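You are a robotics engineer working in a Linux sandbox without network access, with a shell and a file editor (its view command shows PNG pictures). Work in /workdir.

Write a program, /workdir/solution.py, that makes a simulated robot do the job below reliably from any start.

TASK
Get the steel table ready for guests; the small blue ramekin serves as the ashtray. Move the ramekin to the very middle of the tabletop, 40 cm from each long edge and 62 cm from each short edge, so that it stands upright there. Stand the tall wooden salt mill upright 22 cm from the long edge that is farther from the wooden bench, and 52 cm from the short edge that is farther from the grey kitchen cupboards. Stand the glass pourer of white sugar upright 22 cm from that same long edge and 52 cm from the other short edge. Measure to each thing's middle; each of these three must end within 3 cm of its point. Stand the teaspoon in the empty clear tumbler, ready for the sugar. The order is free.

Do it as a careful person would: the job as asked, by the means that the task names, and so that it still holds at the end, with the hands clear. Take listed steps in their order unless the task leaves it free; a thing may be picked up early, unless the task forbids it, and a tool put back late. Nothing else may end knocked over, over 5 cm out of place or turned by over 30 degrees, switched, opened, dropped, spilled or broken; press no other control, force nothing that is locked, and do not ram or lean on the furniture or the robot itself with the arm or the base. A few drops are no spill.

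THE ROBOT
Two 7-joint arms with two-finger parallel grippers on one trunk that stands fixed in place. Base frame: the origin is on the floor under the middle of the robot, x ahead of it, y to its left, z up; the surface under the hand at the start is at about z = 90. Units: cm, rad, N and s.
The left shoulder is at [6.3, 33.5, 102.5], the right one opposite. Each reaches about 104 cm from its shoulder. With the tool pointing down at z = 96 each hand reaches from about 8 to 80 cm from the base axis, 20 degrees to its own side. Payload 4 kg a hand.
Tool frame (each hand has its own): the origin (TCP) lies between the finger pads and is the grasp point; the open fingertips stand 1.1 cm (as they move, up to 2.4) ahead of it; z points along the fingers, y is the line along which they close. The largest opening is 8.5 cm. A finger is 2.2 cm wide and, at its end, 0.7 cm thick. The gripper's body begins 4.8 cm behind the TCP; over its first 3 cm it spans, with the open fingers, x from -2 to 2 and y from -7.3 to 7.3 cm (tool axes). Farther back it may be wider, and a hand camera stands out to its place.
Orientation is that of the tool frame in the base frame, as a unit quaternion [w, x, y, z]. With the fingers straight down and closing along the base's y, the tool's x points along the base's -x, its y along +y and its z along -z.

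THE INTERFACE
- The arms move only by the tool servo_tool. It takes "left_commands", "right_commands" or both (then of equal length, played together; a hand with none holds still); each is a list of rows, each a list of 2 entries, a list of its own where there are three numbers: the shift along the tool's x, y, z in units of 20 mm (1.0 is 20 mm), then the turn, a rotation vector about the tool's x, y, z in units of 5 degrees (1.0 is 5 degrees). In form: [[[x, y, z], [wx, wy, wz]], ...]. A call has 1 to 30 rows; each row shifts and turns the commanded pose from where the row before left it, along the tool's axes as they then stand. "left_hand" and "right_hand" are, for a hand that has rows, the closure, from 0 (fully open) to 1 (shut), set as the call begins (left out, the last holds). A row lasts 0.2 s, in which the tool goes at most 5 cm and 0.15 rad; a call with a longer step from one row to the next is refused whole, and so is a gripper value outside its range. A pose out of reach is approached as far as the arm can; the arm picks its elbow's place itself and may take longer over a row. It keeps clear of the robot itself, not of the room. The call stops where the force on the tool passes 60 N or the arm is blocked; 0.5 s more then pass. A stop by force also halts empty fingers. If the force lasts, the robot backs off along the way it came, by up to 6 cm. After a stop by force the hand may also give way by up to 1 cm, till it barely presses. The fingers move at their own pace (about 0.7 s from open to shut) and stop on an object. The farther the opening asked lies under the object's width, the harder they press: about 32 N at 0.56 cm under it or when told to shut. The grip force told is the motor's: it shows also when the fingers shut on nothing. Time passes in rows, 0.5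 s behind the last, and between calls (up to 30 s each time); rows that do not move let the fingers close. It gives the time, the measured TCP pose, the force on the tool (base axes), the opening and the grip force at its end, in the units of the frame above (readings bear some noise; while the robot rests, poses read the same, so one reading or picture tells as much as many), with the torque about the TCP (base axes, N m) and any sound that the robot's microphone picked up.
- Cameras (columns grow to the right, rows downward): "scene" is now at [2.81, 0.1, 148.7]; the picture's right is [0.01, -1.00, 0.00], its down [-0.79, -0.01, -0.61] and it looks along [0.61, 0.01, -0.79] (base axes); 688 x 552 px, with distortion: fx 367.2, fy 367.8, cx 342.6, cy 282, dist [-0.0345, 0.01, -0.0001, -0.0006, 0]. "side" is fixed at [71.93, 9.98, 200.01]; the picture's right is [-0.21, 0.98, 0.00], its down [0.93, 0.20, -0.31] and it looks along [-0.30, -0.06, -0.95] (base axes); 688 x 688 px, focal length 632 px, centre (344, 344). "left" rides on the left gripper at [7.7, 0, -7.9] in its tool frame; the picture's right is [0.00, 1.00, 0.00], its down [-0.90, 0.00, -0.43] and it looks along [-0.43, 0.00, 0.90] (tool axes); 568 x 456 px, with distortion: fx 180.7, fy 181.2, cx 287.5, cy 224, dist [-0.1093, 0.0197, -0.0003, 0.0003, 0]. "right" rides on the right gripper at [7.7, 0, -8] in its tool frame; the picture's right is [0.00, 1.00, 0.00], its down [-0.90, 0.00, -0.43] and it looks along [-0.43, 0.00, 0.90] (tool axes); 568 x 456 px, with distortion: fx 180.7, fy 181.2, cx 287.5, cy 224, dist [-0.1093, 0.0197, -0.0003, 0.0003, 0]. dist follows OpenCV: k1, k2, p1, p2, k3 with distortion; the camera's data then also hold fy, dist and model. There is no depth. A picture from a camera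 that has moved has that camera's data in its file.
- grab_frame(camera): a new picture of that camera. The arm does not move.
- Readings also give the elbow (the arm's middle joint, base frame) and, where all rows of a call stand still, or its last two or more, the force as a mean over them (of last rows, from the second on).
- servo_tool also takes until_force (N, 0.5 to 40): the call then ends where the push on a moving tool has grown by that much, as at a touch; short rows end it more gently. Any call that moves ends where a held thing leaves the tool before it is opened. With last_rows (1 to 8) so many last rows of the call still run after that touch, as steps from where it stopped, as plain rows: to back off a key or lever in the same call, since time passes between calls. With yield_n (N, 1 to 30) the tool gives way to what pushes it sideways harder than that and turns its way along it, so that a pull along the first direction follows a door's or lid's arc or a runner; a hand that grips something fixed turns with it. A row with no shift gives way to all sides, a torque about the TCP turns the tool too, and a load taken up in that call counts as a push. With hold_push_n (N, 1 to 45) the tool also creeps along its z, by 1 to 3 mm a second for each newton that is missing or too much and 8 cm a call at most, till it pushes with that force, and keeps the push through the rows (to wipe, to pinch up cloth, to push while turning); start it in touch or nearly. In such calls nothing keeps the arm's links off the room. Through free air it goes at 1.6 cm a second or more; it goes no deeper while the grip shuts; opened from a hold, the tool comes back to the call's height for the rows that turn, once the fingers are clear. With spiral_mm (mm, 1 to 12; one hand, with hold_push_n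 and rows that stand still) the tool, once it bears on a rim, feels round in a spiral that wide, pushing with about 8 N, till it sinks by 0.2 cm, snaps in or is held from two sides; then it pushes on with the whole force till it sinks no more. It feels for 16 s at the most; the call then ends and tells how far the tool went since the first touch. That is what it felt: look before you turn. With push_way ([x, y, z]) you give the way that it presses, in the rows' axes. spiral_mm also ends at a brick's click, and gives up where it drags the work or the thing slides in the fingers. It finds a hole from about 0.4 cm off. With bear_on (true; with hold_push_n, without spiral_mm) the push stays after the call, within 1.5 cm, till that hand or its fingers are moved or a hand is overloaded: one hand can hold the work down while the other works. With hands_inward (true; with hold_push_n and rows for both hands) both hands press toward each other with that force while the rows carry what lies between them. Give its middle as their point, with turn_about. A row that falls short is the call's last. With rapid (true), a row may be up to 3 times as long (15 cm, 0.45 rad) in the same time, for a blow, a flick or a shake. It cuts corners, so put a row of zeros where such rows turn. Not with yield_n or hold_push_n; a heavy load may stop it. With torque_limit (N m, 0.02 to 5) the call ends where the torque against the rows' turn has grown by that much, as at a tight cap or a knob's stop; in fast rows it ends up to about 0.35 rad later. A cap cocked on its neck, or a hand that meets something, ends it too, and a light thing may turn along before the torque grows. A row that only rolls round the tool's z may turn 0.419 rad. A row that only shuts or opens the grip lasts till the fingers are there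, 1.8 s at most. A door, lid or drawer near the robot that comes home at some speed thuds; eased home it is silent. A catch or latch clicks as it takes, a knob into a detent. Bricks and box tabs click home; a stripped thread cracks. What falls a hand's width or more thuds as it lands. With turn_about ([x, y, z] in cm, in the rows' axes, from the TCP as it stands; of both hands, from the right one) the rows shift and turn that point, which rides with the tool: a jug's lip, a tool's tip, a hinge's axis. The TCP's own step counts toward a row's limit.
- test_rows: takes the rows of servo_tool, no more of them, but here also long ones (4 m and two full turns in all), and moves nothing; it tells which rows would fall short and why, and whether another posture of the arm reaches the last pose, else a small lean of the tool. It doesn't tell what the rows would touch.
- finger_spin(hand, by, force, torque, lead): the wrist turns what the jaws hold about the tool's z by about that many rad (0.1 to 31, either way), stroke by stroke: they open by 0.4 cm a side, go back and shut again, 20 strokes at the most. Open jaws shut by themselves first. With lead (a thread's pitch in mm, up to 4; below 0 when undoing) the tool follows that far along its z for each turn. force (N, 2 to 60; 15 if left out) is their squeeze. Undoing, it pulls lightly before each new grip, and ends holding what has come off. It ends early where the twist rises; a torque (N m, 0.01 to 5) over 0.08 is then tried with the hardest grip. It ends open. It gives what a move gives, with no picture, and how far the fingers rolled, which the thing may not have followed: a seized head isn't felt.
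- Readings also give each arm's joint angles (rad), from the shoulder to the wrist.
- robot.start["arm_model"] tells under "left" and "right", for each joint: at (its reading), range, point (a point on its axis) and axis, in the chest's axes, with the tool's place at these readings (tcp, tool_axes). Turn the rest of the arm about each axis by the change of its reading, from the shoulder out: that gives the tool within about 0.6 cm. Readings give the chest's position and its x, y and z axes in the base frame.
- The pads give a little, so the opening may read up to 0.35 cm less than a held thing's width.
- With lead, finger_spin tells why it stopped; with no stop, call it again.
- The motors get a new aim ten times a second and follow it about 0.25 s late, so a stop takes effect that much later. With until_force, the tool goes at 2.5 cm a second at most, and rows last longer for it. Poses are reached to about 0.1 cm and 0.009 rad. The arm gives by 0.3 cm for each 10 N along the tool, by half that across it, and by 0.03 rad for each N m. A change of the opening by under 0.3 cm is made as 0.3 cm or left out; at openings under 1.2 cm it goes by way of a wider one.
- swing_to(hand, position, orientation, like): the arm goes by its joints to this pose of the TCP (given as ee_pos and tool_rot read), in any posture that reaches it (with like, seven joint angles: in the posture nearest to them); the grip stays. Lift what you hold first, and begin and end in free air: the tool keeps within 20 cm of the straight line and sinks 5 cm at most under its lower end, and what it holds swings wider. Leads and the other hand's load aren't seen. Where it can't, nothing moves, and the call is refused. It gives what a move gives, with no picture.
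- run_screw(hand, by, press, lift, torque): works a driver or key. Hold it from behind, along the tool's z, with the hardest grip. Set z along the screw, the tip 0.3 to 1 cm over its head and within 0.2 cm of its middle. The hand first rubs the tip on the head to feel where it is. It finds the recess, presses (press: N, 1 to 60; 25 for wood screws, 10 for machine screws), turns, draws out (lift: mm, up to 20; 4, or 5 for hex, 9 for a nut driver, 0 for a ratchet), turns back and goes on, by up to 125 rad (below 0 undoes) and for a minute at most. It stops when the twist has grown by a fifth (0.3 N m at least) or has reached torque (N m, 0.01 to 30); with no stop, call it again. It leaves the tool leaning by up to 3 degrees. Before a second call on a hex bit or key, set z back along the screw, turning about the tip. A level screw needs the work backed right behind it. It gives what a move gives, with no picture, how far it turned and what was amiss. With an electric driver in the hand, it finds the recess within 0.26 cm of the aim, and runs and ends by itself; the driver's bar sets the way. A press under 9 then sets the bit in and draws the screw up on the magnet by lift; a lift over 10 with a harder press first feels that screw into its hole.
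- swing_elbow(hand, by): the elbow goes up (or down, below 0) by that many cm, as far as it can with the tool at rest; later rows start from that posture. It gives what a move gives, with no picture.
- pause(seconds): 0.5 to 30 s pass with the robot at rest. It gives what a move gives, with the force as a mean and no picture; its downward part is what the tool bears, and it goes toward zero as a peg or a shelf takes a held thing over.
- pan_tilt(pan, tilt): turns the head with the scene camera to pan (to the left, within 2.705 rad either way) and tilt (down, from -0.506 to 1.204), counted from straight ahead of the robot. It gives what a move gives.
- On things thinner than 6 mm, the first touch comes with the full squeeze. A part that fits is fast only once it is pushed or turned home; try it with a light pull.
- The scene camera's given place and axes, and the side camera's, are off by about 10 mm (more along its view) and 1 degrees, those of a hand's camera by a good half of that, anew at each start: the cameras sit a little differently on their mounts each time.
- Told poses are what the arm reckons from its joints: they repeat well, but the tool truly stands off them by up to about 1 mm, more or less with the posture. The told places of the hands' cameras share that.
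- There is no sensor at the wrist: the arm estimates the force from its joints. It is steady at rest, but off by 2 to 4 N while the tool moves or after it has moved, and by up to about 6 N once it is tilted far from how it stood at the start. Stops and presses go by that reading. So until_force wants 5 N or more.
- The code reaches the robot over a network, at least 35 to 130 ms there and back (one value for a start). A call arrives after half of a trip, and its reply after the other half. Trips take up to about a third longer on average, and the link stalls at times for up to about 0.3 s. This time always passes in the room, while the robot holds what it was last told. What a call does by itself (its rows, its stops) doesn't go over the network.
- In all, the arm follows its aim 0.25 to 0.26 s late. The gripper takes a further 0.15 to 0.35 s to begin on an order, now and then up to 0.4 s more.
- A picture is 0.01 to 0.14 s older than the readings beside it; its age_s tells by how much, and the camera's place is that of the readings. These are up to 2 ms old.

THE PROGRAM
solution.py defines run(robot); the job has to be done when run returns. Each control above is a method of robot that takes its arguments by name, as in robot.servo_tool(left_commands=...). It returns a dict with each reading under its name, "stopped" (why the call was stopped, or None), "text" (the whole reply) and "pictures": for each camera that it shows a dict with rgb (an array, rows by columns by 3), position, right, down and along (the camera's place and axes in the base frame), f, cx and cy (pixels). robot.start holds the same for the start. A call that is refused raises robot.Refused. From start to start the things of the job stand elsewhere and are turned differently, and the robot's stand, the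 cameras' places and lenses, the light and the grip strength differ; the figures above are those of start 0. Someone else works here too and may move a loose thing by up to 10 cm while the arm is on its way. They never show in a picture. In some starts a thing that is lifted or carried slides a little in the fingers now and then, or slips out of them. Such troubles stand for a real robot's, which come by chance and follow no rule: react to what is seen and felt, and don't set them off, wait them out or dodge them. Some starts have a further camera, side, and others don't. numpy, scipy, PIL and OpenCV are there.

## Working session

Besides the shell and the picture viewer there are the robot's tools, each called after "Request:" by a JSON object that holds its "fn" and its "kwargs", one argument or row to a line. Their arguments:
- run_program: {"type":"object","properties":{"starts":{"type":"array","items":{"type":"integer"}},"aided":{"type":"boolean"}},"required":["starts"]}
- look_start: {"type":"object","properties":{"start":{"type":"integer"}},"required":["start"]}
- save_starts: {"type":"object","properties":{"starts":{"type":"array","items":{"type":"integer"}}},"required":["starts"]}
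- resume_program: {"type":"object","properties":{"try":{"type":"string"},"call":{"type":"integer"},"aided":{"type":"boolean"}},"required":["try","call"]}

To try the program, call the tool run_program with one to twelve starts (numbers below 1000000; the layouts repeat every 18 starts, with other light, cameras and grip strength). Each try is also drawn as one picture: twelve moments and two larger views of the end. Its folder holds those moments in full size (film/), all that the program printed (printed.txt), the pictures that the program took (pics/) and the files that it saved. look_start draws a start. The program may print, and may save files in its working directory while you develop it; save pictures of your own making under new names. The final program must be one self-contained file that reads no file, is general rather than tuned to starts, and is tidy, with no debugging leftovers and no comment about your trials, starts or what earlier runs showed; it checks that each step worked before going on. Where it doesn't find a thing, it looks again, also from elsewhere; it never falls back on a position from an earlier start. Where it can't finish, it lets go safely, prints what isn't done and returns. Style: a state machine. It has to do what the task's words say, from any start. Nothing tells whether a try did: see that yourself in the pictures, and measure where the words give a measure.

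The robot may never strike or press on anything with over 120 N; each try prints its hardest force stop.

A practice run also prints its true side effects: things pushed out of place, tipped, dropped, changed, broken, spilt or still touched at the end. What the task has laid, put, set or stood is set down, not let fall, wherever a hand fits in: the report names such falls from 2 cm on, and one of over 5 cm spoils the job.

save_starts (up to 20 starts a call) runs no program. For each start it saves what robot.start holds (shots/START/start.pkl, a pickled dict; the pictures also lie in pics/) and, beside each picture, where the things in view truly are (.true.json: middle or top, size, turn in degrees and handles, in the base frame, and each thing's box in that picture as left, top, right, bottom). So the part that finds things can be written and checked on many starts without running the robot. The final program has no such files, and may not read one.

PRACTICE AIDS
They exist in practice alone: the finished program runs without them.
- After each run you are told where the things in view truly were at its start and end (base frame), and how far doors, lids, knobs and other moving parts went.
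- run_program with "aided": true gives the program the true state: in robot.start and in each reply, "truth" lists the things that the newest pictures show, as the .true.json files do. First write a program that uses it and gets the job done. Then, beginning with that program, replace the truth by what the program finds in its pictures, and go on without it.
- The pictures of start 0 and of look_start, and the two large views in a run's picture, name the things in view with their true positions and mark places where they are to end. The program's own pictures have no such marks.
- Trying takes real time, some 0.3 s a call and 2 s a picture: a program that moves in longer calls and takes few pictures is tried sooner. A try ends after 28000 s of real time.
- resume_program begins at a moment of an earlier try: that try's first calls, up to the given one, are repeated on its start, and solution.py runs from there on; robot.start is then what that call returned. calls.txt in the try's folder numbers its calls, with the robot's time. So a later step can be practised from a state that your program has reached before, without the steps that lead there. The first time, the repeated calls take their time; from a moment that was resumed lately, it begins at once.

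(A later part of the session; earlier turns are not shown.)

```bash
cd /workdir; sed -n 1,420p solution.py
```

```text
"""Lays the steel table: ramekin, salt mill and sugar pourer to their points, the teaspoon into the tumbler.

The robot stands at the long edge that is farther from the bench, with the cupboards to its right.
Lengths are in cm and angles in rad. A pose is (x, y, z, yaw, pitch) of a frame whose x axis heads toward yaw and
rises by pitch. For a hand that axis points to its camera's side, so its pitch leans the fingers from straight down
toward that heading. For a thing it runs from the foot to the top, or from the spoon's handle to its bowl.
"""
import contextlib
import itertools
import math
from dataclasses import dataclass, field, replace
from enum import Enum, auto

import cv2
import numpy as np
from scipy import ndimage
from scipy.optimize import least_squares
from scipy.spatial.transform import Rotation

MILL, RAMEKIN, POURER, TUMBLER, SPOON = "salt mill", "ramekin", "sugar pourer", "tumbler", "teaspoon"
TABLE_HALF = np.array([40.0, 62.0])
GOALS = {RAMEKIN: (0.0, 0.0), MILL: (22 - 40.0, 62 - 52.0), POURER: (22 - 40.0, 52 - 62.0)}  # from the table's middle
SURFACE_Z = 90.0
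WIDE_OPEN = 8.5
UP = np.array([0.0, 0.0, 1.0])


# ---------------------------------------------------------------- geometry

def unit(vectors):
    return vectors / np.maximum(np.linalg.norm(vectors, axis=-1, keepdims=True), 1e-9)


def heading(angle):
    return np.stack([np.cos(angle), np.sin(angle), np.zeros_like(angle)], -1)


def wrap(angle):
    return (angle + math.pi) % (2 * math.pi) - math.pi


def full_circle(count):
    return np.linspace(0, 2 * math.pi, count, endpoint=False)


def grid_of(*axes):
    """Every combination of the given values, as rows."""
    return np.stack(np.meshgrid(*axes, indexing="ij"), -1).reshape(-1, len(axes))


def axes_of(poses):
    """Rotation matrices of poses."""
    ahead, pitch = heading(poses[..., 3]), poses[..., 4:5]
    x, z = np.cos(pitch) * ahead + np.sin(pitch) * UP, np.sin(pitch) * ahead - np.cos(pitch) * UP
    return np.stack([x, np.cross(z, x), z], -1)


def placed(points, poses):
    """Base-frame places of points that are given in the frames of poses."""
    return poses[..., None, :3] + points[:, :3] @ np.swapaxes(axes_of(poses), -1, -2)


def shifted(pose, offset):
    return np.concatenate([pose[:3] + offset, pose[3:]])


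def backed_off(pose, distance):
    return shifted(pose, -distance * axes_of(pose)[:, 2])


# ---------------------------------------------------------------- cameras

MOUNT_SPREAD = np.array([0.7, 0.7, 1.2, 0.014, 0.014, 0.014])


class View:
    """One picture with its camera; `mounts` holds the estimated mounting error of each camera."""

    def __init__(self, camera, picture, mounts, opening=WIDE_OPEN):
        self.camera, self.mounts = camera, mounts
        self.rgb = np.asarray(picture["rgb"])[..., :3].astype(np.float32)
        self.told_place = np.array(picture["position"], float)
        axes = np.array([picture[k] for k in ("right", "down", "along")], float).T
        self.told_axes = Rotation.from_matrix(axes).as_matrix()
        self.focal = np.array([picture["f"], picture.get("fy", picture["f"])], float)
        self.centre = np.array([picture["cx"], picture["cy"]], float)
        self.dist = np.array(picture.get("dist", np.zeros(5)), float)
        self.usable = np.zeros(self.rgb.shape[:2], np.float32)
        self.usable[3:-3, 3:-3] = 1
        if camera != "scene":
            outline = gripper_outline(opening) * self.focal + self.centre
            cv2.fillPoly(self.usable, [np.round(outline).astype(np.int32)], 0)

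    def pose(self, mount=None):
        mount = self.mounts[self.camera] if mount is None else mount
        return (self.told_place + self.told_axes @ mount[:3],
                self.told_axes @ Rotation.from_rotvec(mount[3:]).as_matrix())

    def project(self, points, mount=None):
        """Pixels of base-frame points; those behind or far beside the lens land outside the picture."""
        place, axes = self.pose(mount)
        local = (points - place.astype(points.dtype)) @ axes.astype(points.dtype)
        depth = np.maximum(local[..., 2], 1e-3)
        x, y = np.clip(local[..., 0] / depth, -4, 4), np.clip(local[..., 1] / depth, -4, 4)
        k1, k2, p1, p2, k3 = (float(k) for k in self.dist)
        r2 = x * x + y * y
        radial = 1 + r2 * (k1 + r2 * (k2 + r2 * k3))
        u = x * radial + 2 * p1 * x * y + p2 * (r2 + 2 * x * x)
        v = y * radial + p1 * (r2 + 2 * y * y) + 2 * p2 * x * y
        u = np.where(local[..., 2] > 1, u, 99)
        return np.stack([u * float(self.focal[0]) + float(self.centre[0]),
                         v * float(self.focal[1]) + float(self.centre[1])], -1)

    def bearings(self, pixels):
        """Unit rays through pixels, in the camera's own axes."""
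        matrix = np.array([[self.focal[0], 0, self.centre[0]], [0, self.focal[1], self.centre[1]], [0, 0, 1]])
        flat = cv2.undistortPointsIter(np.reshape(pixels, (-1, 1, 2)).astype(float), matrix, self.dist, None, None,
                                       (cv2.TERM_CRITERIA_COUNT, 30, 0)).reshape(-1, 2)
        return unit(np.column_stack([flat, np.ones(len(flat))]))

    def rays(self, step=1):
        """Unit rays in the base frame through every step-th pixel."""
        rows, columns = np.mgrid[step // 2:self.rgb.shape[0]:step, step // 2:self.rgb.shape[1]:step]
        return (self.bearings(np.dstack([columns, rows])) @ self.pose()[1].T).reshape(rows.shape + (3,))

    def sees(self, pixels):
        return sample(self.usable, pixels) > 0.99


def gripper_outline(opening):
    """What a hand's own gripper covers in its camera, in focal lengths from the picture's centre."""
    gap, tip = opening / 24.4, 0.03 + 0.07 * (opening / WIDE_OPEN) ** 2
    half = np.array([(max(gap - 0.09, 0), 0.56), (max(gap - 0.09, 0), tip), (gap + 0.17, tip), (gap + 0.33, tip + 0.23),
                     (gap + 0.6, tip + 0.3), (1.7, 1.1), (1.7, 1.4)])
    return np.concatenate([half, half[::-1] * [-1, 1]])


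def sample(image, pixels):
    """Values of an image at fractional pixels of any array shape; zero outside."""
    flat = pixels.reshape(-1, 2).astype(np.float32)
    count = len(flat)
    grid = np.pad(flat, ((0, -count % 512), (0, 0))).reshape(-1, 512, 2)
    values = cv2.remap(image, grid, None, cv2.INTER_LINEAR, borderMode=cv2.BORDER_CONSTANT)
    return values.reshape((-1,) + image.shape[2:])[:count].reshape(pixels.shape[:-1] + image.shape[2:])


# ---------------------------------------------------------------- the table

class Table:
    """The tabletop's frame: x runs from the robot's long edge to the far one, y to the robot's left."""

    def __init__(self, x, y, yaw, z):
        self.middle, self.yaw, self.z = np.array([x, y, z]), yaw, z
        self.axes = Rotation.from_rotvec([0, 0, yaw]).as_matrix()

    def to_base(self, points):
        return np.asarray(points) @ self.axes.T + self.middle

    def to_table(self, points):
        return (np.asarray(points) - self.middle) @ self.axes

    def margin(self, points):
        """How far points lie inside the tabletop's edge."""
        return np.min(TABLE_HALF - np.abs(self.to_table(points)[..., :2]), -1)


def table_border(spacing):
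    """Points along the four edges in the table's frame, with their outward normals."""
    points, normals = [], []
    for across in (0, 1):
        along = np.arange(3 - TABLE_HALF[1 - across], TABLE_HALF[1 - across] - 2.9, spacing)
        for sign in (-1, 1):
            edge, normal = np.zeros((2, len(along), 3))
            edge[:, across], edge[:, 1 - across], normal[:, across] = sign * TABLE_HALF[across], along, sign
            points.append(edge)
            normals.append(normal)
    return np.concatenate(points), np.concatenate(normals)


def steel_map(view):
    """High on bright bare steel, low on wood, plants and shade."""
    red, blue = view.rgb[..., 0], view.rgb[..., 2]
    return cv2.GaussianBlur(blue - np.maximum(red - blue, 0), (0, 0), 0.7)


def guess_table(view):
    """The rectangle of the tabletop's size that is brightest inside against outside."""
    xs, ys = np.arange(-30.0, 190), np.arange(-130.0, 131)
    grid = np.stack(np.meshgrid(xs, ys, [SURFACE_Z], indexing="ij"), -1)[:, :, 0]
    pixels = view.project(grid)
    plan, seen = sample(steel_map(view), pixels), view.sees(pixels)
    plan = np.where(seen, plan - np.percentile(plan[seen], 65), 0).astype(np.float32)
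    offsets = np.stack(np.meshgrid(np.arange(-80.0, 81), np.arange(-80.0, 81), [0.0], indexing="ij"), -1)[:, :, 0]
    best = None
    for yaw in np.radians(np.arange(-30, 31, 1.5)):
        depth = Table(0, 0, yaw, 0).margin(offsets)
        kernel = np.where(np.abs(depth) < 6, np.clip(depth / 2, -1, 1), 0).astype(np.float32)
        score = cv2.filter2D(plan, -1, kernel, borderType=cv2.BORDER_CONSTANT)
        i, j = np.unravel_index(score.argmax(), score.shape)
        if best is None or score[i, j] > best[0]:
            best = score[i, j], Table(xs[i], ys[j], yaw, SURFACE_Z)
    return best[1]


def find_border(view, steel, table, reach):
    """Where the table's edges run in a picture, searched `reach` pixels round where they are expected."""
    points, outward = table_border(1.5)
    pixels = view.project(table.to_base(points))
    tangent = unit(view.project(table.to_base(points + 0.3 * np.cross(UP, outward))) - pixels)
    normal = tangent[:, ::-1] * [1, -1]
    normal *= np.sign(np.sum(normal * (view.project(table.to_base(points + 0.3 * outward)) - pixels), -1))[:, None]
    steps = np.arange(-reach - 2, reach + 2.1, 0.5)
    lines = pixels[:, None] + steps[:, None] * normal[:, None]
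    profile = np.mean([sample(steel, lines + side * tangent[:, None]) for side in (-1.5, 0, 1.5)], 0)
    drop = profile[:, :-4] - profile[:, 4:]
    inner, outer = (sample(view.rgb, lines + side * normal[:, None])[:, 2:-2] for side in (-2.5, 2.5))
    warmer = (outer - inner) @ np.array([1.0, 0.0, -1.0])
    darker = outer.sum(-1) < 0.5 * inner.sum(-1)
    rows, peak = np.arange(len(drop)), np.where((warmer > 15) | darker, drop, 0)[:, 1:-1].argmax(1) + 1
    before, top, after = (drop[rows, peak + k] for k in (-1, 0, 1))
    shift = steps[peak + 2] + 0.25 * np.clip((after - before) / np.maximum(2 * top - before - after, 1e-3), -1, 1)
    good = view.sees(lines).all(1) & (top > 20) & (top >= np.maximum(before, after)) & (np.abs(shift) < reach)
    return points[good], (pixels + shift[:, None] * normal)[good], normal[good]


def plan_picture(view, grid):
    """A view laid flat on a plane, with even contrast, and the mask of what it covers well."""
    pixels = view.project(grid)
    grey = cv2.GaussianBlur(sample(view.rgb.mean(-1), pixels), (0, 0), 1.0)
    detail = grey - cv2.GaussianBlur(grey, (0, 0), 5)
    flat = 128 + 50 * detail / np.sqrt(cv2.GaussianBlur(detail ** 2, (0, 0), 6) + 9)
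    steep = unit(view.pose()[0] - grid)[..., 2] > 0.45
    covered = cv2.erode((view.sees(pixels) & steep).astype(np.uint8), np.ones((21, 21), np.uint8))
    return np.clip(flat, 0, 255).astype(np.uint8), covered


def match_views(views, table):
    """Pairs of rays to the same marks on the floor and on the table, for every two views."""
    pairs = []
    for height, cell, half in ((0.0, 0.8, (170, 200)), (table.z + 2, 0.3, TABLE_HALF - 2)):
        xs, ys = (np.arange(-h, h, cell) + c for h, c in zip(half, table.middle))
        grid = np.stack(np.meshgrid(xs, ys, [height], indexing="ij"), -1)[:, :, 0].astype(np.float32)
        plans = [plan_picture(view, grid) for view in views]
        for i, j in itertools.combinations(range(len(views)), 2):
            (first, first_mask), (second, second_mask) = plans[i], plans[j]
            corners = cv2.goodFeaturesToTrack(first, 400, 0.05, 9, mask=first_mask & second_mask, blockSize=9)
            if corners is None:
                continue
            tracked, status, _ = cv2.calcOpticalFlowPyrLK(first, second, corners, None, winSize=(19, 19), maxLevel=1)
            patch = np.stack(np.meshgrid(np.arange(-9, 10), np.arange(-9, 10)), -1).reshape(-1, 2)
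            looks = [sample(image, spots + patch) - 128.0 for image, spots in ((first, corners), (second, tracked))]
            alike = (np.sum(unit(looks[0]) * unit(looks[1]), -1) > 0.75) & (status[:, 0] > 0)
            if alike.sum() >= 5:
                rays = [view.bearings(view.project(sample(grid, spots[alike, 0])))
                        for view, spots in ((views[i], corners), (views[j], tracked))]
                pairs.append((views[i], views[j], *rays))
    return pairs


def soften(misses, scale):
    """Residuals whose squares form the Cauchy loss."""
    return np.sign(misses) * scale * np.sqrt(np.log1p((misses / scale) ** 2))


def ray_misses(first, second, first_rays, second_rays, mounts):
    """By how many pixels, about, the paired rays of two views pass each other."""
    (a_place, a_axes), (b_place, b_axes) = (view.pose(mounts[view.camera]) for view in (first, second))
    a, b, baseline = first_rays @ a_axes.T, second_rays @ b_axes.T, unit(b_place - a_place)
    a_side, b_side = np.cross(baseline, a), np.cross(baseline, b)
    slack = np.sum(b_side ** 2, -1) / first.focal[0] ** 2 + np.sum(a_side ** 2, -1) / second.focal[0] ** 2
    return np.sum(a_side * b, -1) / np.sqrt(slack + 1e-12)


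def fit_table(views, table, mounts):
    """Fits the table's place and the cameras' mounting errors together to the edges in all views.

    Updates `mounts`; returns the table and whether the edges confirm it."""
    cameras = sorted(mounts)
    steel, pairs = [steel_map(view) for view in views], []
    state = np.concatenate([[*table.middle[:2], table.yaw, table.z]] + [mounts[c] for c in cameras])
    spread = np.concatenate([MOUNT_SPREAD * (1.0 if c == "scene" else 0.6) for c in cameras])

    def unpack(values):
        return Table(*values[:4]), dict(zip(cameras, values[4:].reshape(-1, 6)))

    def misses(values, found):
        trial, trial_mounts = unpack(values)
        return np.concatenate([
            np.sum((view.project(trial.to_base(points), trial_mounts[view.camera]) - pixels) * normal, -1)
            for view, (points, pixels, normal) in zip(views, found)])

    def cost(values, found, scale):
        marks = np.concatenate([[0.0]] + [ray_misses(*pair, unpack(values)[1]) for pair in pairs])
        return np.concatenate([soften(misses(values, found), scale) / 5.0, soften(marks, scale) / 0.7,
                               values[4:] / spread, [(values[3] - SURFACE_Z) / 0.15]])

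    for reach, scale in ((20, 4.0), (10, 2.0), (4, 0.8), (3, 0.5)):
        found = [find_border(view, image, table, reach) for view, image in zip(views, steel)]
        if reach == 4:
            pairs = match_views(views, table)
        state = least_squares(cost, state, args=(found, scale), x_scale="jac", max_nfev=25).x
        table, fitted = unpack(state)
        mounts.update(fitted)
    on_edge = np.concatenate([points for points, _, _ in found])[np.abs(misses(state, found)) < 1]
    support = [np.sum(on_edge[:, k] * sign > TABLE_HALF[k] - 0.1) for k in (0, 1) for sign in (-1, 1)]
    return table, sorted(support)[1] >= 20 and min(support) >= 5


# ---------------------------------------------------------------- the things

@dataclass(frozen=True)
class Shape:
    """A thing's size, and its outline as (height, radius) pairs from its foot up."""
    height: float
    radius: float
    wall: tuple
    rims: tuple = ()
    seams: tuple = ()
    head: tuple = ()
    wall_weight: float = 1.0
    least_score: float = 0.5


SHAPES = {
    MILL: Shape(18.0, 2.8, wall=((0.3, 2.6), (12.5, 2.3)), seams=((0.3, 2.6),), head=(15.3, 2.35), least_score=0.45),
    RAMEKIN: Shape(4.6, 4.5, wall=((0.2, 4.2), (4.4, 4.5)), rims=((4.6, 4.4), (4.6, 4.15)), seams=((0.0, 4.1),)),
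    POURER: Shape(13.5, 3.4, wall=((0.3, 3.25), (10.5, 2.9)), rims=((12.85, 2.7),), seams=((11.7, 2.75), (0.7, 3.2)),
                  least_score=0.52),
    TUMBLER: Shape(9.2, 4.0, wall=((0.3, 3.35), (9.2, 4.05)), rims=((9.25, 3.8),), seams=((0.2, 3.3),),
                   wall_weight=0.3),
    SPOON: Shape(14.0, 0.9, wall=((0.0, 0.5), (11.5, 1.4)), rims=((14.0, 0.6),), least_score=0.44),
}
SPOON_BOWL = (4.8, 2.25, 1.4)  # its middle along the spoon, half its length, half its width
SPOON_ARCH = ((-7, -4, 1.5, 2.6, 7), (0.5, 0.4, -0.55, -0.35, -0.3))  # along it, and how far under its middle
STRIKING_PARTS = {SPOON: SPOON_BOWL[0], POURER: 5.6, MILL: 0.0}  # bowl, cap and wooden body, from the middle on
TUMBLER_BOTTOM = 1.0


@dataclass(frozen=True)
class Sighting:
    """The pose of a thing's middle, and how well a picture showed it there."""
    pose: np.ndarray
    score: float = 0.0

    @property
    def xy(self):
        return self.pose[:2]

    @property
    def lying(self):
        return abs(self.pose[4]) < 0.7

    def differs(self, other, tolerance=1.6):
        turned = abs(wrap(self.pose[3] - other.pose[3])) if self.lying else 0
        return np.linalg.norm(self.xy - other.xy) > tolerance or turned > 0.3


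def best_of(sightings):
    return max(sightings, key=lambda sighting: sighting.score, default=Sighting(np.zeros(5)))


def resting_poses(name, spots, yaws, table, lying=False):
    """The poses of a thing that stands or lies on the table, at each spot with each heading."""
    shape = SHAPES[name]
    height, pitch = (shape.radius - 0.2, 0.0) if lying or name == SPOON else (shape.height / 2, math.pi / 2)
    rest = grid_of([table.z + height], yaws, [pitch])
    return np.hstack([np.repeat(np.reshape(spots, (-1, 2)), len(rest), 0), np.tile(rest, (np.size(spots) // 2, 1))])


def spoon_in_tumbler(tumbler, table, yaws, slants, tip_outs, tip_asides):
    """Poses of the spoon with its tip on the tumbler's bottom, that far off the middle, slanting from upright."""
    yaw, slant, out, aside = grid_of(yaws, slants, tip_outs, tip_asides).T
    tips = (np.append(tumbler.xy, table.z + TUMBLER_BOTTOM)
            + out[:, None] * heading(yaw) + aside[:, None] * heading(yaw + math.pi / 2))
    poses = np.column_stack([tips, yaw, slant - math.pi / 2])
    poses[:, :3] -= SHAPES[SPOON].height / 2 * axes_of(poses)[..., 0]
    return poses


def hull_points(name, pose):
    shape = SHAPES[name]
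    circles = shape.wall + shape.rims + (((shape.head[0] + 1, shape.head[1]),) if shape.head else ())
    return placed(np.array([(z - shape.height / 2, r * math.cos(turn), r * math.sin(turn))
                            for z, r in circles for turn in full_circle(16)]), pose)


def body_distance(name, pose, points):
    """The distance of points from a thing, taken as a cylinder."""
    shape, local = SHAPES[name], (points - pose[:3]) @ axes_of(pose)
    out, over = np.hypot(local[..., 1], local[..., 2]) - shape.radius, np.abs(local[..., 0]) - shape.height / 2
    return np.hypot(np.maximum(out, 0), np.maximum(over, 0)) + np.minimum(np.maximum(out, over), 0)


class Evidence:
    """Edge and colour maps of one view, which outlines are matched against."""

    def __init__(self, view, table):
        self.view = view
        self.eye = view.pose()[0].astype(np.float32)
        pixels = view.project(table.to_base(grid_of(np.arange(-38.0, 0), np.arange(-55.0, 56), [0.0])))
        pixels = pixels[view.sees(pixels)]
        pixels = pixels if len(pixels) > 50 else np.argwhere(view.usable > 0)[::97, ::-1]

        smooth = cv2.GaussianBlur(view.rgb, (0, 0), 0.7)
        detail = smooth - cv2.GaussianBlur(view.rgb, (0, 0), 4)
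        dx, dy = (cv2.Scharr(detail, -1, *order) / 32 for order in ((1, 0), (0, 1)))
        xx, yy, xy = (cv2.GaussianBlur((a * b).mean(-1), (0, 0), 0.7) for a, b in ((dx, dx), (dy, dy), (dx, dy)))
        energy = xx + yy
        floor = 6 * np.percentile(sample(energy, pixels), 40) + 4
        self.edges = np.dstack([yy - xx, -2 * xy]) / (energy + floor)[..., None].astype(np.float32)
        self.faint = np.dstack([yy - xx, -2 * xy]) / (energy + 0.2 * floor)[..., None].astype(np.float32)
        self.busy = cv2.GaussianBlur(energy / (energy + 60), (0, 0), 1.5)
        self.grey = smooth.mean(-1)
        self.grain = float(math.sqrt(floor))

        logs = np.log(smooth + 12)
        red, green, blue = np.moveaxis(logs - np.median(sample(logs, pixels), 0), -1, 0)
        self.blue = np.clip((blue - red - 0.12) / 0.2, 0, 1)
        self.wood = np.clip((red - blue - 0.17) / 0.13, 0, 1) * np.clip((red - green - 0.05) / 0.06, 0, 1)
        leaf = np.clip((green - np.maximum(red, blue) - 0.1) / 0.1, 0, 1)
```

```bash
cd /workdir; sed -n 420,860p solution.py
```

```text
        leaf = np.clip((green - np.maximum(red, blue) - 0.1) / 0.1, 0, 1)
        self.coloured = np.maximum.reduce([self.blue, self.wood, leaf])
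        rays = view.rays(4)
        over_table = table.margin(self.eye + rays * (self.eye[2] - table.z) / np.maximum(-rays[..., 2:], 0.01)) > 0.5
        self.wood *= cv2.resize(np.where(over_table, 1, 0.45).astype(np.float32), red.shape[::-1])  # the floor is wood
        self.open = view.usable.copy()

    def hide(self, points):
        """Leaves out what lies behind a body, given by points on its hull."""
        pixels = self.view.project(points)
        if np.abs(pixels).max() < 2000:
            hull = cv2.convexHull(np.round(pixels).astype(np.int32))
            cv2.fillConvexPoly(self.open, hull, 0)
            cv2.polylines(self.open, [hull], True, 0, 5)

    def hide_balls(self, balls):
        """Leaves out what lies behind balls, given as rows of (x, y, z, radius)."""
        corners = unit(grid_of(*[(-1.0, 0.0, 1.0)] * 3))
        for ball in balls:
            self.hide(ball[:3] + ball[3] * corners)

    def edge_sums(self, edges, points, tangents, weights):
        """Weighted edge agreement along outlines, and the weight that is in sight."""
        pixels = self.view.project(points)
        way = unit(self.view.project(points + 0.2 * tangents) - pixels)
        found = sample(edges, pixels)
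        agree = found[..., 0] * (way[..., 0] ** 2 - way[..., 1] ** 2) + found[..., 1] * 2 * way[..., 0] * way[..., 1]
        shown = weights * sample(self.open, pixels)
        return np.sum(agree * shown, -1), np.sum(shown, -1)

    def mean(self, image, points):
        pixels = self.view.project(points)
        shown = sample(self.open, pixels)
        return np.sum(sample(image, pixels) * shown, -1) / (np.sum(shown, -1) + 0.5)


def score_round(name, evidence, poses):
    """How well a round thing at each pose explains a view, and which share of it is in sight."""
    shape = SHAPES[name]
    axis = axes_of(poses)[:, None, :, 0].astype(np.float32)
    foot = poses[:, None, :3].astype(np.float32) - axis * np.float32(shape.height / 2)
    eye_height = np.sum((evidence.eye - foot) * axis, -1, keepdims=True)
    toward = evidence.eye - foot - eye_height * axis + np.float32(1e-3)
    eye_range, toward = np.linalg.norm(toward, axis=-1, keepdims=True), unit(toward)
    side = np.cross(axis, toward)
    (z0, r0), (z1, r1) = shape.wall
    slope = (r1 - r0) / (z1 - z0)
    grazing = (r0 + slope * (eye_height - z0)) / eye_range
    parts = []

    steps = np.linspace(0.06, 0.94, int(z1 - z0) + 2, dtype=np.float32)[:, None]
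    heights, radii = z0 + steps * (z1 - z0), r0 + steps * (r1 - r0)
    cosine = np.clip(grazing, -1, 1)
    slant = eye_range / np.hypot(eye_range, eye_height - z1 / 2)
    for sign in (-1, 1):
        radial = cosine * toward + sign * np.sqrt(1 - cosine ** 2) * side
        points = foot + heights * axis + radii * radial
        weight = shape.wall_weight * slant * (np.abs(grazing) < 0.9) * np.ones_like(steps)
        parts.append((points, np.broadcast_to(axis + slope * radial, points.shape), weight))

    turn = full_circle(24).astype(np.float32)[:, None]
    radial, tangent = np.cos(turn) * toward + np.sin(turn) * side, np.cos(turn) * side - np.sin(turn) * toward
    facing = np.cos(turn) > np.maximum(grazing, 0) + 0.1
    for z, r in shape.rims:
        parts.append((foot + z * axis + r * radial, tangent, (facing | (eye_height > z)) * np.float32(r / 3)))
    for z, r in shape.seams:
        parts.append((foot + z * axis + r * radial, tangent, facing * np.float32(shape.wall_weight * r / 4)))
    skin = [foot + heights * axis + radii * (math.cos(a) * toward + math.sin(a) * side) for a in (-0.6, 0, 0.6)]
    if shape.head:
        z, r = shape.head
        over = np.cross(unit(evidence.eye - foot - z * axis), side)
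        radial, tangent = np.cos(turn) * over + np.sin(turn) * side, np.cos(turn) * side - np.sin(turn) * over
        parts.append((foot + z * axis + r * radial, tangent,
                      (np.sum(radial * axis, -1, keepdims=True) > -0.25) * np.float32(r / 3)))
        skin.append(foot + z * axis + 0.7 * r * radial)

    points, tangents, weights = (np.concatenate(column, 1) for column in zip(*parts))
    agree, shown = evidence.edge_sums(evidence.edges, points, tangents, weights[..., 0])
    score, skin = agree / (shown + 1), np.concatenate(skin, 1)
    if name == MILL:
        score *= np.clip(2 * evidence.mean(evidence.wood, skin) - 0.2, 0, 1)
    elif name == RAMEKIN:
        score *= np.where(grazing[:, 0, 0] < 0.6, 0.4 + 0.6 * evidence.mean(evidence.blue, skin), 1.0)
    else:
        z, r = shape.rims[0]
        score *= 1 - evidence.mean(evidence.coloured, skin)
        score *= np.clip(0.3 + 1.5 * evidence.mean(evidence.busy, foot + z * axis + r * radial), 0, 1)
    if name == TUMBLER:  # seen edge on, its rim is like any straight line
        score *= np.clip(3 * (eye_height - shape.height) / eye_range, 0, 1)[:, 0, 0]
    return score, shown / np.maximum(weights.sum((1, 2)), 1e-3)


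def score_spoon(evidence, poses):
    """The same for the spoon: a glittering oval bowl with a thin streak of a handle behind it."""
    def points(along, across):
        return placed(np.column_stack([along, across, np.interp(along, *SPOON_ARCH)]), poses).astype(np.float32)

    turn, (middle, length, width) = full_circle(20), SPOON_BOWL
    rim, around = (points(middle + (length + out) * np.cos(turn), (width + out) * np.sin(turn)) for out in (0, 1.6))
    agree, shown = evidence.edge_sums(evidence.edges, rim, unit(np.roll(rim, -1, 1) - np.roll(rim, 1, 1)), 1.0)
    bowl = np.maximum(agree / (shown + 1), 0) * np.clip(0.2 + 2 * evidence.mean(evidence.busy, rim), 0, 1)

    along, width = np.linspace(-6.5, 1.5, 17), np.linspace(0.45, 0.25, 17)
    spine = points(along, 0 * width)
    way = unit(np.gradient(spine, axis=1))
    agree, handle_shown = sum(np.array(evidence.edge_sums(evidence.faint, points(along, k * width), way, 1.0))
                              for k in (-1, 1))
    flanks = np.maximum(*(evidence.mean(evidence.grey, points(along, k * (width + 0.3))) for k in (-1, 1)))
    ridge = np.maximum(evidence.mean(evidence.grey, spine) - flanks, 0)
    handle = 0.6 * np.maximum(agree / (handle_shown + 1), 0) + 0.4 * ridge / (ridge + 2 * evidence.grain)

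    alone = 1 - evidence.mean(evidence.busy, around)
    plain = 1 - evidence.mean(evidence.coloured, np.concatenate([rim, spine], 1)) ** 2
    share = np.minimum(shown / len(turn), 0.3 + handle_shown / (2 * len(along)))
    return np.sqrt(bowl * (handle + 0.02)) * alone * plain, share


def score_poses(name, evidence, poses):
    """The score of each pose; it fades where little of the thing would be in sight."""
    scores = [np.zeros(0)]
    for start in range(0, len(poses), 2000):
        some = poses[start:start + 2000]
        score, share = score_spoon(evidence, some) if name == SPOON else score_round(name, evidence, some)
        scores.append(score * np.clip((share - 0.25) / 0.4, 0, 1))
    return np.concatenate(scores)


def best_pose(name, evidence, poses):
    scores = score_poses(name, evidence, poses)
    return Sighting(poses[scores.argmax()], float(scores.max()))


def refine(name, evidence, pose, step=0.4):
    """Climbs from a pose on the table to the best one near it."""
    best = Sighting(pose)
    moves = grid_of((0, -1, 1), (0, -1, 1), [0], (0, -0.15, 0.15) if best.lying else [0], [0])
    for _ in range(30):
        last, best = best, best_pose(name, evidence, best.pose + step * moves)
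        if best.score <= last.score + 1e-6:
            step /= 2
        if step < 0.04:
            break
    return best


def search(name, evidence, spots, table, lying=False):
    """The best sighting of a thing whose middle or, if it lies, whose most striking part is near one of the spots."""
    lying = lying or name == SPOON
    if lying and len(spots):
        probes = resting_poses(name, spots, [0.0], table, lying)[:, None, :3] + 1.2 * heading(full_circle(8))
        spots = spots[evidence.mean(evidence.wood if name == MILL else evidence.busy, probes) > 0.12]
    poses = resting_poses(name, spots, full_circle(36 if lying else 1), table, lying)
    if lying:
        poses[:, :3] -= STRIKING_PARTS[name] * heading(poses[:, 3])
    scores, found = score_poses(name, evidence, poses), []
    while len(found) < 6 and scores.max(initial=0) > 0.1:
        pose = poses[scores.argmax()]
        found.append(refine(name, evidence, pose, 0.3))
        near = np.linalg.norm(poses[:, :2] - pose[:2], axis=1) < 1.5
        scores[near & (np.abs(wrap(poses[:, 3] - pose[3])) < 0.4)] = 0
    return best_of(found)


def stereo_points(first, others, table):
    """Points on whatever rises from the table, where one view's marks agree with those of two views near it."""
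    eye, rays = first.pose()[0], first.rays().astype(np.float32)
    run = rays / np.maximum(-rays[..., 2:], 0.2)

    def detail(view):
        return cv2.GaussianBlur(view.rgb, (0, 0), 0.8) - cv2.GaussianBlur(view.rgb, (0, 0), 2.5)

    def pooled(a, b):
        return cv2.blur((a * b).mean(-1), (7, 7))

    marks, other_marks = detail(first), [detail(view) for view in others]
    strength = pooled(marks, marks)
    heights = np.arange(-3.0, 27, 0.75)
    agreement = np.ones((len(heights),) + strength.shape, np.float32)
    for layer, height in zip(agreement, heights):
        points = eye.astype(np.float32) + run * np.float32(eye[2] - table.z - height)
        for view, image in zip(others, other_marks):
            pixels = view.project(points)
            seen = sample(image, pixels)
            alike = pooled(marks, seen) / np.sqrt((strength + 0.3) * (pooled(seen, seen) + 0.3))
            np.minimum(layer, alike * view.sees(pixels), out=layer)
    height = heights[agreement.argmax(0)]
    points = eye + run * (eye[2] - table.z - height)[..., None]
    steady = cv2.blur((np.abs(height - cv2.medianBlur(height.astype(np.float32), 5)) < 1).astype(np.float32), (5, 5))
    good = (agreement.max(0) > 0.75) & (steady > 0.7) & (height > 1.4) & (height < heights[-1]) & (first.usable > 0)
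    leafy = first.rgb[..., 1] > 1.1 * np.maximum(first.rgb[..., 0], first.rgb[..., 2])
    over_table = table.margin(eye + run * (eye[2] - table.z)) > 2
    return points[good & (rays[..., 2] < -0.45) & (over_table | (leafy & (table.margin(points) > -height / 3)))]


class Clutter:
    """The distance to everything on the table, except for the job's things at the given poses."""

    def __init__(self, points, named_poses, table):
        self.table = table
        for name, pose in named_poses:
            points = points[body_distance(name, pose, points) > 2.5]
        self.corner = np.append(-TABLE_HALF - 15, 0)
        counts = np.zeros(np.append(2 * TABLE_HALF + 31, 45).astype(int), np.float32)
        cells = self.cells(points)
        np.add.at(counts, cells, 1)
        solid = (counts > 0) & (ndimage.uniform_filter(counts, 3) * 27 > 25)
        labels, _ = ndimage.label(ndimage.binary_dilation(solid, iterations=1))
        solid &= np.bincount(labels[cells], minlength=labels.max() + 1)[labels] > 150
        solid = np.logical_or.accumulate(solid[..., ::-1], -1)[..., ::-1]
        self.heights = solid.sum(-1)
        self.field = ndimage.distance_transform_edt(~solid) if solid.any() else np.full(solid.shape, 99.0)

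    def cells(self, points):
        index = np.round(self.table.to_table(points) - self.corner).astype(int)
        return tuple(np.moveaxis(np.clip(index, 0, np.append(2 * TABLE_HALF + 30, 44).astype(int)), -1, 0))

    def distance(self, points):
        return self.field[self.cells(points)]


class Likeness:
    """How a held thing looks in the hand's own camera, to tell later whether it still sits that way."""

    def __init__(self, view, hull):
        region = np.zeros(view.usable.shape, np.uint8)
        cv2.fillConvexPoly(region, cv2.convexHull(np.round(view.project(hull)).astype(np.int32)), 1)
        self.region = (cv2.dilate(region, np.ones((7, 7))) > 0) & (view.usable > 0)
        self.edges = self.edges_in(view)

    def edges_in(self, view):
        smooth = cv2.GaussianBlur(np.log(view.rgb + 20), (0, 0), 1.2)
        dx, dy = (cv2.Scharr(smooth, -1, *order)[self.region] / 32 for order in ((1, 0), (0, 1)))
        xx, yy, xy = ((a * b).mean(-1) for a, b in ((dx, dx), (dy, dy), (dx, dy)))
        return unit((np.array([xx - yy, 2 * xy]) / (xx + yy + 0.03 ** 2)).ravel())

    def match(self, view):
        return float(self.edges @ self.edges_in(view))


# ---------------------------------------------------------------- the arms

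FREE_STEP, CARRY_STEP = 3.2, 1.8  # cm in a servo row


def fingertip(opening):
    """How far the fingertips stand ahead of the TCP."""
    return math.sqrt(5.7 ** 2 - (opening / 2 - 0.52) ** 2) - 3.25


def hand_balls(opening):
    """Balls (x, y, z, radius) in the tool frame that cover fingers, gripper, cameras and wrist."""
    tip, half = fingertip(opening), opening / 2
    pairs = [(0, half + 0.5, tip - 1.0, 1.2), (0, half + 0.9, tip - 3.0, 1.4), (0, half + 1.5, tip - 5.3, 1.8),
             (0, 3.9 + 0.18 * opening, -7, 2.1), (0, 1.8, -7, 2.4), (5, 2.7, -16, 2.8)]
    singles = [(0, 0, -10, 4.3), (0, 0, -14, 4.6), (0, 0, -19, 5), (0, 0, -24, 5), (0, 0, -30, 5.5), (8, 0, -9, 2.6)]
    return np.array([(x, sign * y, z, r) for x, y, z, r in pairs for sign in (-1, 1)] + singles, float)


class Arm:
    """One arm: its readings, a model of its reach, and its moves."""

    def __init__(self, link, name):
        self.link, self.name, self.side = link, name, 1 if name == "left" else -1
        model = link.robot.start["arm_model"][name]
        shoulder, elbow, wrist = (np.array(model["point"][k]) for k in (1, 3, 5))
        self.shoulder = shoulder + link.readings["chest position"]
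        self.lengths = [np.linalg.norm(a - b) for a, b in ((shoulder, elbow), (elbow, wrist), (wrist, model["tcp"]))]
        self.yaw = -self.side * math.pi
        self.park = np.array([25, 60 * self.side, 122, 0.95 * self.side, 0.2])

    @property
    def opening(self):
        return self.link.readings[self.name + "_width"]

    @property
    def parked(self):
        return np.linalg.norm(self.pose[:3] - self.park[:3]) < 3

    @property
    def axes(self):
        w, x, y, z = self.link.readings[self.name + "_tool_rot"]
        return Rotation.from_quat([x, y, z, w]).as_matrix()

    @property
    def pose(self):
        axes = self.axes
        yaw = self.yaw + wrap(math.atan2(axes[0, 1], -axes[1, 1]) - self.yaw)
        lean = math.atan2(axes[:, 2] @ heading(yaw), -axes[2, 2])
        return np.array([*self.link.readings[self.name + "_ee_pos"], yaw, lean])

    def balls(self):
        """Balls in the base frame that cover the whole arm as it stands."""
        hand = hand_balls(self.opening)
        centres, elbow = placed(hand, self.pose), np.array(self.link.readings[self.name + "_elbow"])
        wrist = backed_off(self.pose, self.lengths[2])[:3]
        links = np.concatenate([np.linspace(self.shoulder, elbow, 9), np.linspace(elbow, wrist, 8)])
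        return np.column_stack([np.concatenate([centres, links]), np.append(hand[:, 3], [6.0] * len(links))])

    def strain(self, poses):
        """How near the joints come to their ends along paths of poses, elbow up: 0 is easy, above 1 out of reach."""
        upper, fore, hand = self.lengths
        axes = axes_of(poses)
        line = poses[..., :3] - hand * axes[..., 2] - self.shoulder
        span = np.linalg.norm(line, axis=-1, keepdims=True)
        along = line / span
        hinge = unit(np.cross(UP, along))
        rise = np.arccos(np.clip((upper ** 2 + span ** 2 - fore ** 2) / (2 * upper * span), -1, 1))
        forearm = unit(line - upper * (np.cos(rise) * along + np.sin(rise) * np.cross(along, hinge)))
        bend = np.cross(forearm, axes[..., 2])

        def turn(start, end, about):
            angle = np.arctan2(np.sum(np.cross(start, end) * about, -1), np.sum(start * end, -1))
            return np.abs(np.unwrap(angle, axis=-1))

        pitch = np.arctan2(np.linalg.norm(bend, axis=-1), np.sum(forearm * axes[..., 2], -1))
        ranges = ((span[..., 0], 66, 72.3), (span[..., 0], 32, 25.5), (np.hypot(line[..., 0], line[..., 1]), 20, 8),
                  (pitch, 1.7, 2.03), (pitch, 0.5, 0.12), (turn(hinge, bend, forearm), 1.5, 2.7),
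                  (turn(bend, -axes[..., 1], axes[..., 2]), 2.2, 2.95))
        return np.max([np.maximum((value - easy) / (end - easy), 0) for value, easy, end in ranges], (0, -1))

    def rows(self, poses):
        """The servo rows that lead from the measured pose through the given ones."""
        rows, place, axes = [], self.pose[:3], self.axes
        for pose, next_axes in zip(poses, axes_of(poses)):
            turn = Rotation.from_matrix(axes.T @ next_axes).as_rotvec()
            rows.append([((pose[:3] - place) @ axes / 2).tolist(), (turn / math.radians(5)).tolist()])
            place, axes = pose[:3], next_axes
        return rows

    def can_follow(self, waypoints):
        """Asks the robot whether the arm gets through the waypoints."""
        poses, last = [], self.pose
        for pose in waypoints:
            poses += list(np.linspace(last, pose, 2 + int(np.abs(pose - last)[3:].max() / 0.6))[1:])
            last = pose
        try:
            reply = self.link.robot.test_rows(**{self.name + "_commands": self.rows(np.array(poses[:30]))})
        except self.link.robot.Refused:
            return True
        return "would fall short" not in reply["text"]

    def move(self, goal, step=FREE_STEP, **options):
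        return self.link.move({self: goal}, step, **options)

    def set_opening(self, opening):
        closure, still = float(np.clip(1 - opening / WIDE_OPEN, 0, 1)), [[[0, 0, 0], [0, 0, 0]]]
        self.link.call("servo_tool", **{self.name + "_commands": still, self.name + "_hand": closure})

    def unwind(self):
        """Turns the shoulder's joints back if they have wound up against each other; the hand keeps its pose."""
        joints, place, turn = (np.array(self.link.readings[f"{self.name}_{reading}"])
                               for reading in ("joint angles", "ee_pos", "tool_rot"))
        if max(abs(joints[0]), abs(joints[2])) > 1.3:
            with contextlib.suppress(self.link.robot.Refused):
                self.link.call("swing_to", hand=self.name, position=place.tolist(), orientation=turn.tolist(),
                               like=(joints * [0, 0, 0, 1, 0, 1, 1]).tolist())


class Link:
    """The robot, with its latest readings."""

    def __init__(self, robot):
        self.robot, self.readings = robot, dict(robot.start)
        self.mounts = {camera: np.zeros(6) for camera in ("left", "right", "scene")}
        self.arms = [Arm(self, "left"), Arm(self, "right")]

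    def call(self, control, **arguments):
        reply = getattr(self.robot, control)(**arguments)
        self.readings.update(reply)
        return reply

    def view(self, camera):
        picture = self.call("grab_frame", camera=camera)["pictures"][camera]
        return View(camera, picture, self.mounts, self.readings.get(camera + "_width", WIDE_OPEN))

    def turn_head(self, pan, tilt):
        self.call("pan_tilt", pan=pan, tilt=tilt)
        return self.view("scene")

    def move(self, goals, step=FREE_STEP, **options):
        """Moves arms straight to their goal poses, easing in and out. Returns why that stopped, or None."""
        def rows_needed():
            gaps = [goal - arm.pose for arm, goal in goals.items()]
            return max(max(np.linalg.norm(g[:3]) / step, np.linalg.norm(g[3:]) / 0.085) for g in gaps)

        for calls_left in range(math.ceil((rows_needed() + 0.01) / 28), 0, -1):
            count = min(math.ceil(rows_needed() / calls_left) + 2, 30)
            speed = np.minimum(np.minimum(np.arange(count), np.arange(count)[::-1]) + 1, 3)
            shares = np.cumsum(speed)[:, None] / speed.sum() / calls_left
            rows = {arm.name + "_commands": arm.rows(arm.pose + shares * (goal - arm.pose))
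                    for arm, goal in goals.items()}
            stopped = self.call("servo_tool", **rows, **options)["stopped"]
            for arm in goals:
                arm.yaw = arm.pose[3]
            if stopped:
                return stopped
        gaps = [goal - arm.pose for arm, goal in goals.items()]
        return "fell short" if any(np.linalg.norm(g[:3]) > 1.0 or np.abs(g[3:]).max() > 0.06 for g in gaps) else None


# ---------------------------------------------------------------- planning

HOVER, LAST_LOOK = 9.0, 5.5  # from the grasp, back along the fingers
CARRY_HEIGHTS = (3.5, 7.5, 12.0, 16.5, 21.0)
LONGEST_LEG = 14.0
EASY_COST, STUCK_COST = 9.0, 300.0
GRIP_POINTS = {MILL: (14.2, 0.0), POURER: (10.6, 0.0), RAMEKIN: (4.5, 4.15)}  # height, and how far off its axis
LYING_GRIP_POINTS = {MILL: 2.5, POURER: 2.0, SPOON: 1.7}  # from the middle toward the end that is to be on top
OPENINGS = {MILL: 8.5, POURER: 8.5, RAMEKIN: 3.6, SPOON: 4.0}
RELEASE_OPENINGS = {**OPENINGS, SPOON: 2.4}
HELD_WIDTHS = {MILL: (3.5, 5.9), POURER: (4.5, 7.1), RAMEKIN: (0.3, 1.6), SPOON: (0.3, 1.6)}


@dataclass(frozen=True)
class Grip:
    """A way to take a thing: the hand's lean, and which wall (ramekin) or which way round (a lying thing)."""
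    lean: float
    side: int
    cost: float


@dataclass(frozen=True)
class Hold:
    """How a thing sits in a hand: its middle in the tool frame, whether both head the same way, and its pitch."""
    offset: np.ndarray
    way: int
    pitch: float

    @classmethod
    def between(cls, tool, thing):
        way = 1 if math.cos(thing[3] - tool[3]) > 0 else -1
        return cls((thing[:3] - tool[:3]) @ axes_of(tool), way, thing[4] - way * tool[4])

    def thing_poses(self, tools):
        turned = tools[..., 3:] * [1, self.way] + [math.pi * (self.way < 0), self.pitch]
        return np.concatenate([tools[..., :3] + axes_of(tools) @ self.offset, turned], -1)

    def tool_poses(self, things):
        tools = things.copy()
        tools[..., 3:] = (things[..., 3:] - [math.pi * (self.way < 0), self.pitch]) * [1, self.way]
        tools[..., :3] -= axes_of(tools) @ self.offset
```

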